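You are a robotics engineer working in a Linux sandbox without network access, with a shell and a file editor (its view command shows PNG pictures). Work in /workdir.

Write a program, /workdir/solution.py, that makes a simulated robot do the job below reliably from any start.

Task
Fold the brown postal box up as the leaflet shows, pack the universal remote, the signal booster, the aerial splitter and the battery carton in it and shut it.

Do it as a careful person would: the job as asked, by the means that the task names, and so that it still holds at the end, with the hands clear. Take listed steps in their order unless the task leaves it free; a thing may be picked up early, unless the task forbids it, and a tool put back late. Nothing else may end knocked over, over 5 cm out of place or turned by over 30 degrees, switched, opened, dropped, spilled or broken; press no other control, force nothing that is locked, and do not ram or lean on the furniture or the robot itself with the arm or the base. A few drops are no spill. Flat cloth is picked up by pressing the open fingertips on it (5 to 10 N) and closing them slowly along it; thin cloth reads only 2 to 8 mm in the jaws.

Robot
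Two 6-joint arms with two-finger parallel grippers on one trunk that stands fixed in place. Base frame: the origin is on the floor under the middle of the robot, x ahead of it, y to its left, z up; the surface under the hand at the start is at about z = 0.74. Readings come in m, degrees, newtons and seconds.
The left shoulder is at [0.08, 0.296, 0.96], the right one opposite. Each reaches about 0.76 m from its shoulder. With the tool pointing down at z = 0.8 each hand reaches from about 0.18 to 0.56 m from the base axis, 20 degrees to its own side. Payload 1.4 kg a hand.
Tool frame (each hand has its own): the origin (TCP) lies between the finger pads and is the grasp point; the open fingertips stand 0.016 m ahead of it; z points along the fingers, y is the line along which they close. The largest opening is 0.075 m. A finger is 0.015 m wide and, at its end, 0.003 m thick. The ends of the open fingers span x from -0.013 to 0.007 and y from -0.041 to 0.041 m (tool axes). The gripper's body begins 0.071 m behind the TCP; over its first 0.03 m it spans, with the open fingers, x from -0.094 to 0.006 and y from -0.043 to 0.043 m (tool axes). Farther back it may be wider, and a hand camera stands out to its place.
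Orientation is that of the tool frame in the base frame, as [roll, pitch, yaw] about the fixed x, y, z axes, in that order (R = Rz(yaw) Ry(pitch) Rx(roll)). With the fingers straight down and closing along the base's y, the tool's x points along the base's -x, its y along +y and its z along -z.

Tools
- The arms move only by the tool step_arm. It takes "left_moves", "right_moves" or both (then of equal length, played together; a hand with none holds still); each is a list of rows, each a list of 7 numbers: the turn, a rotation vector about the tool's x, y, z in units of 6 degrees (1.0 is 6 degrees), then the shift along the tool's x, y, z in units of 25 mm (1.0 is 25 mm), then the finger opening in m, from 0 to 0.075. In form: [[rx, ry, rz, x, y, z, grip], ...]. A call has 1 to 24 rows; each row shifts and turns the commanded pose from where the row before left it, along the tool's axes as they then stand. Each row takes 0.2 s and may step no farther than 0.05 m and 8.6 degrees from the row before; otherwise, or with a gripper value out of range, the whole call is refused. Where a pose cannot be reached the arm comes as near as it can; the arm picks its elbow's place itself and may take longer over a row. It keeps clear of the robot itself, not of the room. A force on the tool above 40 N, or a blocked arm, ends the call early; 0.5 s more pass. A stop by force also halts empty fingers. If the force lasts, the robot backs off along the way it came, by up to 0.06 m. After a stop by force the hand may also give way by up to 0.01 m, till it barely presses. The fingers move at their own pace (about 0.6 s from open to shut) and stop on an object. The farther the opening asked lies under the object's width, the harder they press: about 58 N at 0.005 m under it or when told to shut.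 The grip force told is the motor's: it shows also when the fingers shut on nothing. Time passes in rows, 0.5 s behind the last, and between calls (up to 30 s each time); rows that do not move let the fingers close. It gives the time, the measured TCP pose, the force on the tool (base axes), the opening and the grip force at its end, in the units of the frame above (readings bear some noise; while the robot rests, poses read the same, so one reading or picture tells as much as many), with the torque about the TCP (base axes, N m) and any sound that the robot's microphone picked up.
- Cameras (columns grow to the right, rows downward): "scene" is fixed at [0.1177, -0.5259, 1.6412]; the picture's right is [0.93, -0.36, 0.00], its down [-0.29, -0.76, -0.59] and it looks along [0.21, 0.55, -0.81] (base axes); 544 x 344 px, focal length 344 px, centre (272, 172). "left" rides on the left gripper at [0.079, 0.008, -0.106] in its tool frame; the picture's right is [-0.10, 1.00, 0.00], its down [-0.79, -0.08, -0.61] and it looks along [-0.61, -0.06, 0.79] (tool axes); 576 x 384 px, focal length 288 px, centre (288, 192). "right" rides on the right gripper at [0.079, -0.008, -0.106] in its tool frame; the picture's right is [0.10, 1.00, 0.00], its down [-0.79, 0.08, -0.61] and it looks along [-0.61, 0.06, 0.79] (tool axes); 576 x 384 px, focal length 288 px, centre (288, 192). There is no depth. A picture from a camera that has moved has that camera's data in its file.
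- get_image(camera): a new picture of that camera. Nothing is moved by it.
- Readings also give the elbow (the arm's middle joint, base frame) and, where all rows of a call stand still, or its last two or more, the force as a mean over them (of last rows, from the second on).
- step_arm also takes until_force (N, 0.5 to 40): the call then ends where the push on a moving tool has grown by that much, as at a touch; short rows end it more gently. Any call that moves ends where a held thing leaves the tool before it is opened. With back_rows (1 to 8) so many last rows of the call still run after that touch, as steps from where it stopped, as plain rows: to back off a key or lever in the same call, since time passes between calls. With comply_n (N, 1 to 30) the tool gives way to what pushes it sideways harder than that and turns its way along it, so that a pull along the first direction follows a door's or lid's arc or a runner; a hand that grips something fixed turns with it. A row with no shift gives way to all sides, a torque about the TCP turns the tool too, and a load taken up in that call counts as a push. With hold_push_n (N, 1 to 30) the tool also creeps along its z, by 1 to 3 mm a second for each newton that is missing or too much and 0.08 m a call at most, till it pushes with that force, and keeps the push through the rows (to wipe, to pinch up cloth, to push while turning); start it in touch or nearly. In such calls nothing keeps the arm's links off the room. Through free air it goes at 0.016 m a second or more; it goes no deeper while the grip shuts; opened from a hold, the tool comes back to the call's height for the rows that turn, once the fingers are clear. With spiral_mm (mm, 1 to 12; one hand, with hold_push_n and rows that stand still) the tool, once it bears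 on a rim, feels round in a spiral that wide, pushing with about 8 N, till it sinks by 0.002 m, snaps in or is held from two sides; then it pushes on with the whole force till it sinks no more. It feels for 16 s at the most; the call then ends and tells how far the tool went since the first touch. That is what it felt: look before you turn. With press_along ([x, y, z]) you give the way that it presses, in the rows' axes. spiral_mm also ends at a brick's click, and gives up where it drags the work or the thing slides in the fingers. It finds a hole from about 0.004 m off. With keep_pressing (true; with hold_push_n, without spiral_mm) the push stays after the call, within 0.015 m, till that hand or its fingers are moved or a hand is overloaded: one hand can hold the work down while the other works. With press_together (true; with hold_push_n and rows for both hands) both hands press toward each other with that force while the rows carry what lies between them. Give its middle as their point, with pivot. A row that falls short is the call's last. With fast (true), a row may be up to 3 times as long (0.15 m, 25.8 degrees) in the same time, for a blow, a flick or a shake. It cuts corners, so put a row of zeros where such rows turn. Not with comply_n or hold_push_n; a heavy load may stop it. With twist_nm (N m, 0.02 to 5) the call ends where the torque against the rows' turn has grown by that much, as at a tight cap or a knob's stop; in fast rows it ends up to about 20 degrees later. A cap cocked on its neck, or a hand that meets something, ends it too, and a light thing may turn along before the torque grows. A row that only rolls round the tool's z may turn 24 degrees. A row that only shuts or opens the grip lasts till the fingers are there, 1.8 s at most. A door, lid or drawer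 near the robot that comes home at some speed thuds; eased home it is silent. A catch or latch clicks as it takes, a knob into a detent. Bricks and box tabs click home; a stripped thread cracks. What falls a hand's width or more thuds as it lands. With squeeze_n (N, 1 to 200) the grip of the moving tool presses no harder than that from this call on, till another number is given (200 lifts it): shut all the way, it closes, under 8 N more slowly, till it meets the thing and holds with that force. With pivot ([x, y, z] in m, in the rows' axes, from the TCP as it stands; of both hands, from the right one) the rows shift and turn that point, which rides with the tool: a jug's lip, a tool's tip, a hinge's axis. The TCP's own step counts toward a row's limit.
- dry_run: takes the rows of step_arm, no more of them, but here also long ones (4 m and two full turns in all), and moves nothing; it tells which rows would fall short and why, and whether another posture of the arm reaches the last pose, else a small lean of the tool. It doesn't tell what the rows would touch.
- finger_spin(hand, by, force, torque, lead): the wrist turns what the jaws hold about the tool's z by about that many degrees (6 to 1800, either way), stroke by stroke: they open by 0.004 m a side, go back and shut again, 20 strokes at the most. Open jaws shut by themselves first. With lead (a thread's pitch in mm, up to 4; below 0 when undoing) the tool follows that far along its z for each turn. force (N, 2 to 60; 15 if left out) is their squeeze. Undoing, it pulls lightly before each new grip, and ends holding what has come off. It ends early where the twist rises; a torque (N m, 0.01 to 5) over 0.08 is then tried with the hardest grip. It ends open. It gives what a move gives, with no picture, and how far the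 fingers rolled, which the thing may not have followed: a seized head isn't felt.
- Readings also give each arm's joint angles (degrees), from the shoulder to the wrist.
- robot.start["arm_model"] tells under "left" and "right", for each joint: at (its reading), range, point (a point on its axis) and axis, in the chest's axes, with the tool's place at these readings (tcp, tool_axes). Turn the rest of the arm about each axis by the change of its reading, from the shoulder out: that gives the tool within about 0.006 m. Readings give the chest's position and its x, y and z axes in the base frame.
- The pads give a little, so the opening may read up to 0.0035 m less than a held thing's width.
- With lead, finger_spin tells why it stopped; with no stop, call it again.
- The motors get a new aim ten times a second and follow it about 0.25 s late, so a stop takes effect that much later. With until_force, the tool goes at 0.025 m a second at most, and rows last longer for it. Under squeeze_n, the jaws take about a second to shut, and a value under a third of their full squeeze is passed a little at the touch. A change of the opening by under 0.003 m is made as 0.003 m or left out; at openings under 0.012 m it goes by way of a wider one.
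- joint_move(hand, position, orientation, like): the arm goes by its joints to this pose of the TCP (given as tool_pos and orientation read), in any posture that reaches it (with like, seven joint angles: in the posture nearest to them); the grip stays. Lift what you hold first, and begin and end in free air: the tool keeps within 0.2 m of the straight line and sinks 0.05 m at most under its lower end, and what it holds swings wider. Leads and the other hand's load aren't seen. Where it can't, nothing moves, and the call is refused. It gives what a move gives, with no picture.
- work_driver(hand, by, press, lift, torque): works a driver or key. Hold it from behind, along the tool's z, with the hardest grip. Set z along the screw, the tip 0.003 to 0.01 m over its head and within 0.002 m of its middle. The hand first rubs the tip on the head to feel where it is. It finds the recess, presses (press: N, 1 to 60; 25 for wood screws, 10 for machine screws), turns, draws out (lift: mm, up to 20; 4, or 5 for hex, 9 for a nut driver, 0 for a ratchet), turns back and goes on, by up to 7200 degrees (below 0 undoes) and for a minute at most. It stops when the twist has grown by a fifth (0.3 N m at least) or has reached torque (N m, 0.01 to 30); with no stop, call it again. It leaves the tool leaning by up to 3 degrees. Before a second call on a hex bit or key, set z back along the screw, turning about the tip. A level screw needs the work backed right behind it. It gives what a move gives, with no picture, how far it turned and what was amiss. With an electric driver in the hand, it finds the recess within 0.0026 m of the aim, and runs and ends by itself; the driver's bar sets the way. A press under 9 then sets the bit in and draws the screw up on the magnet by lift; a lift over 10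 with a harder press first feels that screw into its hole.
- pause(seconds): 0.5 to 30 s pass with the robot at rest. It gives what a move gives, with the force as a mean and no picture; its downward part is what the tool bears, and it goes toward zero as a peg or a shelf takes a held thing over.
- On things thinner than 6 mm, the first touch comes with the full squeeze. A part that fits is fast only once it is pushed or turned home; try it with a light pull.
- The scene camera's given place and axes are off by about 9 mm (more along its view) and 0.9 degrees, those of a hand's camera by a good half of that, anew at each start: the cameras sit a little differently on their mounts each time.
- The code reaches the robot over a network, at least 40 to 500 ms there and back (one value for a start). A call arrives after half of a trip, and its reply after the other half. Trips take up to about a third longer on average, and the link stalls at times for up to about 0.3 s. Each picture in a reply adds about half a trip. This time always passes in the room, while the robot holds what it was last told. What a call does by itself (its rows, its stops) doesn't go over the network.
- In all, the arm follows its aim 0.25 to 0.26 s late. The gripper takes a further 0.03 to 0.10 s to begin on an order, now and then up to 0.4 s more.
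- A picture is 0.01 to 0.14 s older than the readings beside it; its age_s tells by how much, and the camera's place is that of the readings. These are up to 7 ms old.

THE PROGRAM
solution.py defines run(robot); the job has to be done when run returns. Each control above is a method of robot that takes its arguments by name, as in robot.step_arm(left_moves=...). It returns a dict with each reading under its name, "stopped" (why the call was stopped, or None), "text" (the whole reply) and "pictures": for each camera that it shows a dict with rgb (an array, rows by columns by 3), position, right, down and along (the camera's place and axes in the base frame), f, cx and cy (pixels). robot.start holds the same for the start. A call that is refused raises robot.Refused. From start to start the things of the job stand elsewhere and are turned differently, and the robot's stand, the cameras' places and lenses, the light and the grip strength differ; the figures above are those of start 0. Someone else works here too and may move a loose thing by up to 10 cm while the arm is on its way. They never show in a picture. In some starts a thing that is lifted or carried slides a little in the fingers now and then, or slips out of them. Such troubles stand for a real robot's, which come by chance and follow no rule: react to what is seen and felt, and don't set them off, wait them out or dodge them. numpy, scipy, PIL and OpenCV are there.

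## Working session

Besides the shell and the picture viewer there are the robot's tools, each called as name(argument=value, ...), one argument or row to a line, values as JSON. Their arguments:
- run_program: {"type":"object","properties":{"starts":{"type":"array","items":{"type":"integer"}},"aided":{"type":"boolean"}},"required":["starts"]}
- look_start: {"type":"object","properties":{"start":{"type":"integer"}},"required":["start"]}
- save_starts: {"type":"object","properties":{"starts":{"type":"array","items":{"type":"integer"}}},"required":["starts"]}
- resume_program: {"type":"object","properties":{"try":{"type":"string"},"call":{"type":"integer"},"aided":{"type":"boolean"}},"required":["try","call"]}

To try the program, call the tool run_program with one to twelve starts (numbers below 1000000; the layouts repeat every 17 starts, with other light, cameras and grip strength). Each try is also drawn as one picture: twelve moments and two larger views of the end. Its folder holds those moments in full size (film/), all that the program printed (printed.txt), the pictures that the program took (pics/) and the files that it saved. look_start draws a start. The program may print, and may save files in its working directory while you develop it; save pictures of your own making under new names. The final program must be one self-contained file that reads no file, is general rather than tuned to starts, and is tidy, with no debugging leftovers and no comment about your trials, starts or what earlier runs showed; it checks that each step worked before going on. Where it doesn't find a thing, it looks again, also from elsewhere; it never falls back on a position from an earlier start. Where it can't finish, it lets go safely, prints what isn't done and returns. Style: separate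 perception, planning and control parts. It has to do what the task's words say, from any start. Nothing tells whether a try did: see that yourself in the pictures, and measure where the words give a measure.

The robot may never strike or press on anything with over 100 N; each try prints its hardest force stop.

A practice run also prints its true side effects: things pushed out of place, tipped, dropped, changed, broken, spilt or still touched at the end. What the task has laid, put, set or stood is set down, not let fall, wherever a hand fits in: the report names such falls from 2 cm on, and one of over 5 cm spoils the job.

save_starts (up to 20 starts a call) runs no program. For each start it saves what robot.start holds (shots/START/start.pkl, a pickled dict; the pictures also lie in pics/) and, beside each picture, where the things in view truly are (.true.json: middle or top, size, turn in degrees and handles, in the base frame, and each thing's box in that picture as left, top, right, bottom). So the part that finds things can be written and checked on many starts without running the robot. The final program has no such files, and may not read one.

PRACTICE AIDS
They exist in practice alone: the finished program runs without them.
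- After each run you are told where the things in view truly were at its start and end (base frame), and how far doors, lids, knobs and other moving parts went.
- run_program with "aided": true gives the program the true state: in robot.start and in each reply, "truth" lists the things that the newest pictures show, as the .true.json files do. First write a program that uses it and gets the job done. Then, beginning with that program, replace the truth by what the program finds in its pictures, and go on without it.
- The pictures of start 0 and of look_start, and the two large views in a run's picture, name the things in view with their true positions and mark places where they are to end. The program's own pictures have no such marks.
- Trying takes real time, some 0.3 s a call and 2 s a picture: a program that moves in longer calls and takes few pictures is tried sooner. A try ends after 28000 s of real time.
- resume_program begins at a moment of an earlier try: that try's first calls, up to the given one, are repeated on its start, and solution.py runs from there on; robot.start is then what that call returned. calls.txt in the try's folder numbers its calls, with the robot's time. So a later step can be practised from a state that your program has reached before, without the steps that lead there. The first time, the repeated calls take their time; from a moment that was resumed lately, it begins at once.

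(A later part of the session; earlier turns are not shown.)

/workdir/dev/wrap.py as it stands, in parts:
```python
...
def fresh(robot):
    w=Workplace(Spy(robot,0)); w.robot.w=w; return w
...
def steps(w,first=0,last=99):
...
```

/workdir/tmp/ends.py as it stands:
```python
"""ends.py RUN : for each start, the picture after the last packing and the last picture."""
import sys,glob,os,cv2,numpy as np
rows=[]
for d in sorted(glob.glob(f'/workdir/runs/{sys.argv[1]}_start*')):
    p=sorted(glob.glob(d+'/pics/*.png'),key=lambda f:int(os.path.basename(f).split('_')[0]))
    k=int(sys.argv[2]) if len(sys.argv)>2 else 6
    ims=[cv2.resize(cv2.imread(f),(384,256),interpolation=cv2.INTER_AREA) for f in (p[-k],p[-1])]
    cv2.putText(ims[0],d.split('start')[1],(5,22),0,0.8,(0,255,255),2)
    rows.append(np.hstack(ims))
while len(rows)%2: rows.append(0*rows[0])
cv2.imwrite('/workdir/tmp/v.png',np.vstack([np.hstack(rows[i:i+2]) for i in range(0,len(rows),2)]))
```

```bash
cd /workdir; cat build.py
```

```text
"""Joins the modules in src/ into one file."""
import re,sys
HEAD='''"""Folds the brown postal box up as its leaflet shows, packs the four things in it and shuts it.

The parts, in order: geometry, models, perception, control, planning, the steps, and the job that runs them.
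"""
'''
parts=[]
for m in 'geometry models perception control planning surveying handling folding job'.split():
    s=open(f'/workdir/src/{m}.py').read()
    parts.append(re.sub(r'\Afrom \w+ import \*\n+','',s).strip('\n'))
text=HEAD+'\n\n\n'.join(parts)+'\n'
text=text.replace("        self.fit = fit\n","")
open(sys.argv[1] if len(sys.argv)>1 else '/workdir/solution.py','w').write(text)
```

```bash
cd /workdir && cat dev/wrap.py dev/exp.py | head -220
```

```text
"""Development wrapper: logs truth against what the program measures, saves states for resuming."""
import sys; sys.path.insert(0,'/workdir/src')
import pickle, traceback, time
from job import *
import control, job
np.set_printoptions(precision=1,suppress=True,linewidth=200)
NAMES={'inner wall':'inner','wall top':'rim','lid flap':'flap','front wall':'front','lid':'lid','back wall':'back'}
LOG=open('log.txt','w'); SHOTS=[]; STATES={}; TRACE={}; TRACE_KEYS=[]
def log(*a): print(*a,file=LOG,flush=True)
class Spy:
    def __init__(s,robot,base): s.r=robot; s.base=base; s.start=robot.start; s.Refused=robot.Refused; s.truth={}; s.w=None; s.t=0; s.fresh={}; s.fmax=0
    @property
    def n(s): return s.r._n-1+s.base
    def __getattr__(s,k):
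        f=getattr(s.r,k)
        def call(**kw):
            w=s.w
            if w is not None and s.t:
                pass
            r=f(**kw); s.t=r.get('time',s.t)
            if r.get('truth'): s.fresh={t['name']:t for t in r['truth']}; s.truth.update(s.fresh)
            if k=='joint_move': log(f'  [{s.n}] ANCHOR',kw['hand'],(np.array(r[kw['hand']+'_tool_pos'])-kw['position'])*1000)
            if k=='step_arm':
                who=[x.name for x in traceback.extract_stack()[:-1] if 'src/' in x.filename and x.name not in('play','move','travel','<lambda>','run_there')][-2:]
                txt=''
                for h in SIDE:
                    if h+'_moves' in kw: txt+=' %s p%s F%s o%.1f'%(h[0],(np.array(r[h+'_tool_pos'])-[0,0,.74])*1000,np.array(r[h+'_wrist_force']).round(),r[h+'_opening']*1000)+(' G%.0f'%r[h+'_grasp_force'] if r[h+'_opening']>.001 and r[h+'_grasp_force']>2 else '')
                if 'click' in r['text']: txt+=' CLICK*%d'%r['text'].count('click')
                if TRACE and any(k_ in '/'.join(who) for k_ in TRACE):
                    cam=TRACE[[k_ for k_ in TRACE if k_ in '/'.join(who)][0]]
                    q=s.r.get_image(camera=cam); s.fresh={t['name']:t for t in q['truth']}; s.truth.update(s.fresh)
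                    tf=true_folds(w); txt+=' >> '+(tab(tf) if 'TAB' in TRACE_KEYS else fs(tf,TRACE_KEYS or None))
                    sh=Shot(cam,q['pictures'][cam]); sh.n=s.n; SHOTS.append(sh)
                log(f'  [{s.n}] t{s.t:.0f}','/'.join(who),len(kw.get('left_moves') or kw['right_moves']),txt,r['stopped'] or '',r.get('sound') or '', re.search(r'.*out of reach.*',r['text']).group(0)[:300] if 'out of reach' in r['text'] else '')
            return r
        return call
def true_folds(w,fresh=True):
    T=w.robot.fresh if fresh else w.robot.truth; out={}; far='left' if np.linalg.det(w.box)>0 else 'right'
    for k,t in T.items():
        if 'now' not in t: continue
        k=k.replace('brown postal box ',''); a,_,b=k.partition(' ')
        out[(b.replace('lid ','')+('-' if a==far else '+')) if a in('left','right') else NAMES.get(k,k)]=t['now']
    return out
def tab(t):
    if not all(k in t for k in('front','rim','inner')): return fs(t,['front','rim','inner'])
    a=np.radians(np.cumsum([t['front'],t['rim'],t['inner']])); L=np.array([49,6.8,50.8])
    return '%.1f/%.1f/%.1f tab y%.2f z%.2f'%(t['front'],t['rim'],t['inner'],-L@np.cos(a),L@np.sin(a))
def true_box(w):
    t=w.robot.truth.get('brown postal box')
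    return t and box_frame(*t['centre'][:2],t['yaw']+90)
def fs(d,keys=None): return ' '.join('%s=%.0f'%(k.replace('front ','f').replace('back ','b'),v) for k,v in d.items() if abs(v)>1 and (keys is None or k in keys))
_look=Workplace.look
def look(w,arm,*a,**k):
    before=(w.box,dict(w.folds),dict(w.doubts))
    try: return _look(w,arm,*a,**k)
    finally:
        f=w.fit; tb=true_box(w); txt=''
        if tb is not None and hasattr(w,'gauge'):
            e=inv(w.gauge@tb)@w.box; txt='boxerr %s %.1f'%(e[:2,3]/MM,heading(e[:,0]))
        tf=true_folds(w); bad={k:w.folds[k] for k in tf if abs(tf[k]-w.folds[k])>5}
        log(f'  [{w.robot.n}] LOOK {arm.name[0]} sup {f.support} ag {f.against} shift',arm.shift/MM,'dbox',(inv(before[0])@w.box)[:2,3]/MM,txt,'| true',fs(tf),'| off',{k:round(v) for k,v in bad.items()})
        SHOTS[-1].ctx=before; SHOTS[-1].args=(a,k); SHOTS[-1].tf=tf
Workplace.look=look
_shoot=Rig.shoot
def shoot(w,arm):
    s=_shoot(w,arm); s.cam0=s.camera; s.n=w.robot.n; s.truth=w.robot.fresh; SHOTS.append(s); return s
Rig.shoot=shoot
import handling
_sight=handling.sight
def sight(w,arm,name,*a):
    s=_sight(w,arm,name,*a); t=w.robot.truth.get(name)
    txt='none' if s is None else 'q%.1f ov%.2f sh%.2f moved %s'%(s.quality,s.overlap,s.share,(s.place[:2,3]-w.places[name][:2,3])/MM)
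    if s is not None and t: txt+=' err %s'%((s.place[:3,3]-apply(w.gauge,t['centre']))[:2]/MM)
    log(f'  [{w.robot.n}] SIGHT {arm.name[0]} {name}',txt); return s
handling.sight=sight
def save(w,key):
    r=w.robot; w.robot=None; f=getattr(w,'fit',None); w.fit=None
    STATES[key]=(r.n,pickle.dumps(w)); w.robot=r; w.fit=f
    pickle.dump(STATES,open('states.pkl','wb'))
def restore(robot,folder,key):
    n,blob=pickle.load(open(f'/workdir/runs/{folder}/states.pkl','rb'))[key]
    w=pickle.loads(blob); [a.__dict__.setdefault('adrift',False) for a in w.arms.values()]; w.robot=Spy(robot,0); w.robot.base=n-w.robot.n; w.robot.w=w
    return w
def fresh(robot):
    w=Workplace(Spy(robot,0)); w.robot.w=w; return w
def report(w,tag):
    tb=true_box(w); txt=''
    if tb is not None and w.box is not None:
        if not hasattr(w,'gauge'): w.gauge=w.box@inv(tb)
        txt='box(%.0f,%.0f,%.0f) '%(*w.box[:2,3]/MM,heading(w.box[:,1]))+fs(true_folds(w,False))
        for n in w.packed:
            t=w.robot.truth[n]; txt+=' %s%s/%.0f'%(n[-4:],apply(inv(tb),t['centre'])/MM,wrap(t['yaw']-heading(tb[:,0]),90))
    log(f'== [{w.robot.n}] t{w.robot.t:.0f} {tag}:',txt)
    return txt
def dump():
    for s in SHOTS:
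        s.__dict__.pop('card_and_background',None)
        if s.rgb.ndim==3: s.rgb=cv2.imencode('.jpg',s.rgb[...,::-1],[cv2.IMWRITE_JPEG_QUALITY,97,cv2.IMWRITE_JPEG_SAMPLING_FACTOR,cv2.IMWRITE_JPEG_SAMPLING_FACTOR_444])[1].ravel()
    pickle.dump(SHOTS,open('shots.pkl','wb'))
def _print(*a):
    e=sys.exc_info()[1]
    where=[(x.name,x.lineno) for x in traceback.extract_tb(e.__traceback__)[2:-1]] if e else ''
    log('TROUBLE',*a,where); "test drop" in str(a[0]) or NOTES.append("[%d] %s"%(W[0].robot.n,str(a[0])[:90]))
job.print=_print; NOTES=[]; W=[None]
def steps(w,first=0,last=99):
    k=first; W[0]=w; txt=''
    try:
        for k,step in list(enumerate(STEPS))[first:last+1]:
            save(w,k); ok=carry_out(w,*step); txt=report(w,f'{k} {step[0]}')
            if not ok: print('FAILED',k,NOTES); return
        save(w,k+1); print('OK',k,NOTES,fs(true_folds(w,False)))
    except Exception as e:
        print('CRASH',k,repr(e),NOTES,[(x.name,x.lineno) for x in traceback.extract_tb(e.__traceback__)[1:]]); traceback.print_exc(file=LOG)
    finally: dump()
def adopt(robot,folder,key,call):
    """State of step `key`, but the robot is at a later call (hands in free air)."""
    w=restore(robot,folder,key); w.robot.base=call-(w.robot.n-w.robot.base); W[0]=w
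    for a in w.arms.values():
        a.update(robot.start); a.commanded=a.read; a.grip=a.opening if a.opening>.001 else 0; w.anchor(a)
    return w
from ctl import *
from dbg import *
DQ={'left':np.array([.09,1.49,-1.35,.25,.31,-3.2]),'right':np.array([.13,.92,-1.23,1.06,.39,-3.98])}
TIP=np.array([0.006,0,0.016])
def aim(h,T):
    q=ik(h,T)
    if q is None or margin(h,T)<0: print('UNREACHABLE',h,T[:3,3],q)
    return fk(h,q-DQ[h])
def real(h,T): return fk(h,ik(h,T)+DQ[h])
class X:
    def __init__(s,robot,B=None):
        s.A=Arms(robot); s.B=B if B is not None else pose([0.321,0.082,0.74],rot(EZ,-177))
    def T(s,p,R,tip=TIP):
        return s.B@pose(np.array(p,float)/1000-R@tip,R)
    def tip(s,h,tip=TIP): return apply(inv(s.B)@real(h,s.A.read(h)),tip)*1000
    def go(s,h,ps,R,tip=TIP,**kw):
        if np.ndim(ps)==1: ps=[ps]
        Rs=R if isinstance(R,list) else [R]*len(ps)
        return s.A.go(h,[aim(h,s.T(p,r,tip)) for p,r in zip(ps,Rs)],**kw)
    def swing(s,goals,grips=None):
        return s.A.swing({h:aim(h,s.T(*g)) for h,g in goals.items()},grips)
    def say(s,h,tag='',tip=TIP):
        print(f'[{s.A.robot._n}]',tag,h,s.tip(h,tip).round(1),'F',(s.B[:3,:3].T@s.A.force(h)).round(1),s.A.reading['stopped'] or '',s.A.reading.get('sound',''))
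    def look(s,cam,tag=''):
        snap(s.A,cam,tag); angles(s.A,tag)
def down(yaw=0,lean=0,side=0):
    """box frame: tool x along yaw; lean>0: tip points toward +x(tool), side>0: tip points toward +y(tool)"""
    return rot(EZ,yaw)@np.diag([1.,-1,-1])@rot(EY,lean)@rot(EX,-side)
KJ=np.array([300,300,300,15,15,6.])
def aimf(h,T,F,tip):
    q=ik(h,T)
    if q is None or margin(h,T)<0: print('UNREACHABLE',h,T[:3,3],q)
    tau=jacobian(h,q).T@np.r_[F,np.cross(T[:3,:3]@tip,F)]
    return fk(h,q-DQ[h]+np.degrees(tau/KJ))
def gof(s,h,ps,R,F=(0,0,0),tip=TIP,**kw):
    if np.ndim(ps)==1: ps=[ps]
    Rs=R if isinstance(R,list) else [R]*len(ps)
    return s.A.go(h,[aimf(h,s.T(p,r,tip),s.B[:3,:3]@np.array(F,float),tip) for p,r in zip(ps,Rs)],**kw)
X.gof=gof
def padpose(n,lean_dir,lean=30,tilt=8):
    """n: horizontal push direction (box frame). tool x toward lean_dir, wrist leans that way. returns R, tip"""
    n=unit(n); d=unit(lean_dir)
    z=unit(-EZ*np.cos(np.radians(lean))-d*np.sin(np.radians(lean))); z=unit(z*np.cos(np.radians(tilt))+n*np.sin(np.radians(tilt)))
    R=frame(z,d); s=-np.sign(R[:,1]@n)
    return R,np.array([0.006,s*0.0376,0.0145])
def touch(s,h,p,R,tip,z0=8,zmin=-14):
    s.go(h,[p[0],p[1],z0],R,tip,rest=2); z=z0
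    while z>zmin:
        z-=3; before=s.tip(h,tip)[2]
        s.go(h,[p[0],p[1],z],R,tip,rest=2)
        s.say(h,f'touch {z}',tip)
        if s.A.force(h)[2]>4.5: break
    return s.tip(h,tip)[2]
X.touch=touch
def now(s,cam,name):
    snap(s.A,cam,name); T=truth(s.A)
    return T.get(name,{}).get('now',np.nan)
X.now=now
def gofs(s,h,ps,Rs,Fs,tip,**kw):
    if not isinstance(Rs,list): Rs=[Rs]*len(ps)
    return s.A.go(h,[aimf(h,s.T(p,r,tip),s.B[:3,:3]@np.array(F,float),tip) for p,r,F in zip(ps,Rs,Fs)],**kw)
X.gofs=gofs
def qtouch(s,h,p,R,tip,z0=5,zmin=-16):
    s.go(h,[p[0],p[1],z0],R,tip,rest=1); z=z0
    while z>zmin:
        z-=3
        s.go(h,[p[0],p[1],z],R,tip,rest=2)
        if s.A.force(h)[2]>4.5: break
    return s.tip(h,tip)[2]
X.qtouch=qtouch
sys_path=__import__('sys').path; sys_path.insert(0,'/workdir/tmp')
import os
from see import *
def _mounts():
    if not os.path.exists('/workdir/tmp/M0.pkl'):
        d=os.getcwd(); os.chdir('/workdir'); import flex; pickle.dump({h:flex.mount(h) for h in SIDE},open('/workdir/tmp/M0.pkl','wb')); os.chdir(d)
    return pickle.load(open('/workdir/tmp/M0.pkl','rb'))
TN={'left side':'side-','right side':'side+','front wall':'front','wall top':'rim','inner wall':'inner','back wall':'back','lid':'lid','lid flap':'flap','left front ear':'front ear-','right front ear':'front ear+','left back ear':'back ear-','right back ear':'back ear+','left lid wing':'wing-','right lid wing':'wing+'}
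class Y(X):
    """per-hand visual correction"""
    def __init__(s,robot):
        X.__init__(s,robot); s.M=_mounts(); s.C={h:np.eye(4) for h in SIDE}; s.folds=dict(FLAT); s.tb=None
    def pic(s,h,tag=''):
        p=snap(s.A,h,tag)
        for k,t in truth(s.A).items():
            if k in TN: s.folds[TN[k]]=t['now']
            if k=='box': s.tb=(t['centre'][:2],t['yaw'],t['tilt'])
        return p
    def seen(s,h,tag='',fix=False):
        p=s.pic(h,tag); T=inv(s.B)@real(h,s.A.read(h))
        r=fit_view(p,s.C[h]@T@s.M[h],s.folds); V=r['camera']@inv(s.M[h])
        if fix: s.C[h]=V@inv(T)
        s.good=r['good']
        return V
    def pose(s,h): return s.C[h]@inv(s.B)@real(h,s.A.read(h))
    def cmd(s,h,p,R,tip,F=(0,0,0)):
        return aimf(h,s.B@inv(s.C[h])@pose(np.array(p,float)/1000-R@tip,R),s.B[:3,:3]@np.array(F,float),np.array(tip))
    def F(s,h): return (s.B[:3,:3].T@s.A.force(h)).round(1)
    def bent(s): return {k:v for k,v in s.folds.items() if abs(v)>0.5}
    def rows(s,h,Ts,grips,**opts):
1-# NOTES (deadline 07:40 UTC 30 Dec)
2:- Leaflet: 1 flat, 2 sides up, 3 four ears in, 4 front wall up, 5 wall top over, 6 inner wall down (tabs click), 7 back wall up, 8 lid wings+flap folded 90, 9 lid shut (wings, flap inside).
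3:- Box frame (truth yaw): +y toward lid, -y front wall; "left side" at -x. Hinges (m): sides x=+-0.1015; front wall y=-0.0817, wall top -0.1307, inner wall -0.1375; ears y=+-0.0783; back wall +0.0816; lid 0.1306; flap 0.2835; wings x=+-0.0968. card z 0.740-0.743
4:- Layouts: blank centre x .32-.50,y -.06...125, yaw 144..205 (front wall to robot's left), layout 10 reversed (yaw -21). remote+battery on left, booster+splitter on right. Leaflet stands ~0.22-0.3 behind blank.
5-- step_arm commands are cumulative on the commanded pose; no pictures in replies; truth only in aided. shots/0..16 saved.
6-- dev/kin.py (analytic fk/ik, matches readings <1mm), dev/ctl.py (Arms), dev/dbg.py (snap->log.pkl). Run replies are long: print little.
7-- Finger (tool frame): tip z=+.016, x -.006..+.006; +x edge straight; -x edge slopes 45deg to (-.07,-.04); thickness ~1.5-3mm at tip, 5 at z=0, 11 at z=-.02, 25 at z=-.045. plate at z -.07..-.09 y+-.05. cam bracket to x=+.09 at z=-.13
--
--
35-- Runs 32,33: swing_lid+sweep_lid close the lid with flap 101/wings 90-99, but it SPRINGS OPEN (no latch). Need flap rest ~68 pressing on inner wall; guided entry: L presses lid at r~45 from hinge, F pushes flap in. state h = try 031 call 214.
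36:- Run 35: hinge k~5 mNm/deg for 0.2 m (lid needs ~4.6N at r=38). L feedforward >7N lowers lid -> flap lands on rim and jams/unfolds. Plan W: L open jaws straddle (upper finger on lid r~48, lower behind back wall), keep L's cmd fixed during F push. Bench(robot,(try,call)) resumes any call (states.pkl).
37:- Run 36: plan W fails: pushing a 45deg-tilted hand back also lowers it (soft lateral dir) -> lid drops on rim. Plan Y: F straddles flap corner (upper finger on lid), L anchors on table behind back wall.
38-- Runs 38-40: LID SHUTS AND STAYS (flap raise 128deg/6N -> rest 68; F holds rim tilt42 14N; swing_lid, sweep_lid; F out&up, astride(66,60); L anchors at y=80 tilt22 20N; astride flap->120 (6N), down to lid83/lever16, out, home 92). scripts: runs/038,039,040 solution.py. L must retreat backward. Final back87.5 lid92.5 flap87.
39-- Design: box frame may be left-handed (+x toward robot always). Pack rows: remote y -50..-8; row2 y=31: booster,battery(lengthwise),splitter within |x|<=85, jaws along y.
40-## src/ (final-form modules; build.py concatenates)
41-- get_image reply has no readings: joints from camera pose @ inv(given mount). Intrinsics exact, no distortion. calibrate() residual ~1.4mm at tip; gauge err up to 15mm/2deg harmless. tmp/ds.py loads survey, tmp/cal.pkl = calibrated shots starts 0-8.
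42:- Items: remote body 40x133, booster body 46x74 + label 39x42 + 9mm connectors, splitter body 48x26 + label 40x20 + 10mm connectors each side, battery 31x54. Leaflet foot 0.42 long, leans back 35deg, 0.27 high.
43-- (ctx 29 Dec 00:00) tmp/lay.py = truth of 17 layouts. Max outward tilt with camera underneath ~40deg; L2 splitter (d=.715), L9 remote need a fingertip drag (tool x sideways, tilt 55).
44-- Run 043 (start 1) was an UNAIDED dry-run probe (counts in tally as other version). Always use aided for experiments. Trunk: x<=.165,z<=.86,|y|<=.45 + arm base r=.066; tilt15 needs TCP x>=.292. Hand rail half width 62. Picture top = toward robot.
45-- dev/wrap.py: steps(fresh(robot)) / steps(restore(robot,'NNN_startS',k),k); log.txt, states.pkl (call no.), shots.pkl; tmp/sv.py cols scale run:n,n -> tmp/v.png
--
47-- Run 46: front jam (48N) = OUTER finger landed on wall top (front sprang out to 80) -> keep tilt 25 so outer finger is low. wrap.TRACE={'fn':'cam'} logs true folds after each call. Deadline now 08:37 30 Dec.
48:- Run 47: no-click cause = press 3mm too far outward; now press with finger turned 45deg. find_fold() measures ear angle from cut edges (works vs card background). background = table or pale (floor/leaflet). tmp/relook.py+cmp.py refit saved looks, tmp/ov.py overlays, tmp/ears.py. shots.pkl now JPEG. backup/ holds copies of src.
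49:- Decided: keep order wings/flap -> pack -> back wall+lid (back wall can't stay up by itself); mention in closing words.
50-- Run 48 (aided 1,2,3,4,5,7,9,10): OK 1,2,5. job.py has carry_out/free_hands/run. Troubles listed per log (TROUBLE lines).
51-- Run 49: joint_move RESYNCS commanded pose absolutely. After a shortfall: short arm ~ read (1-3mm off), other arm keeps its told pose at that row.
52-- Run 51: lowering squeeze_n while already clamped is often IGNORED (grip force stayed 30N) -> set squeeze before closing.
--
75-- Run 84: repeats OK now (return up and clear, softer feedforward). against counted on final outline. lift_edge two-stage press.
76:- Run 85 (aided 73-82): OK 9; 76 failed at lid (back wall max 41, lid 111); 82 needed 2nd survey.
77-- Run 86 (085_start76 call 444, dev/slow.py SLOW list = per-aim truth): slow replay works; lid crease runs to 42 where plan has 26 -> wings near back ears.
78:- Lid jam (085_76): near back ear pushed out to 81 by the finger's wide base while packing the splitter (only case in 38; back wall friction-locks under an ear <83). Splitter slot moved to y=25; sweep slower.
79-- Run 88: splitter slot y=25 leaves the ear alone; 085_76 shuts. sweep step back to 0.025.
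80-- Run 89 (UNAIDED 200-209, built file): 10/10 report done; 202 rim 81.5 (retry skipped top press), 204 far wing lift failed 8x then OK, 206 40N stop far side; slips 200, 209(x2).
81-- Runs 90-96: 204's failed lifts = outer finger landed ON the wing -> retries move outward. 202's rim 81 = stale wall after two-handed lock -> feel_wall again. dev/peek.py (truth at a resumed call), tmp/piccall.py RUN a b (picture->call), tmp/ends.py RUN (contents+lid montage).
```

```bash
cd /workdir && cat dev/full.py
cat > solution.py <<'E'
import sys; sys.path.insert(0,'/workdir/dev')
from wrap import *
def run(robot):
    steps(fresh(robot),0,8)
E
python tmp/ends.py 120 && echo ok
```

```text
import sys; sys.path.insert(0,'/workdir/dev')
from wrap import *
def run(robot):
    steps(fresh(robot))
ok
```

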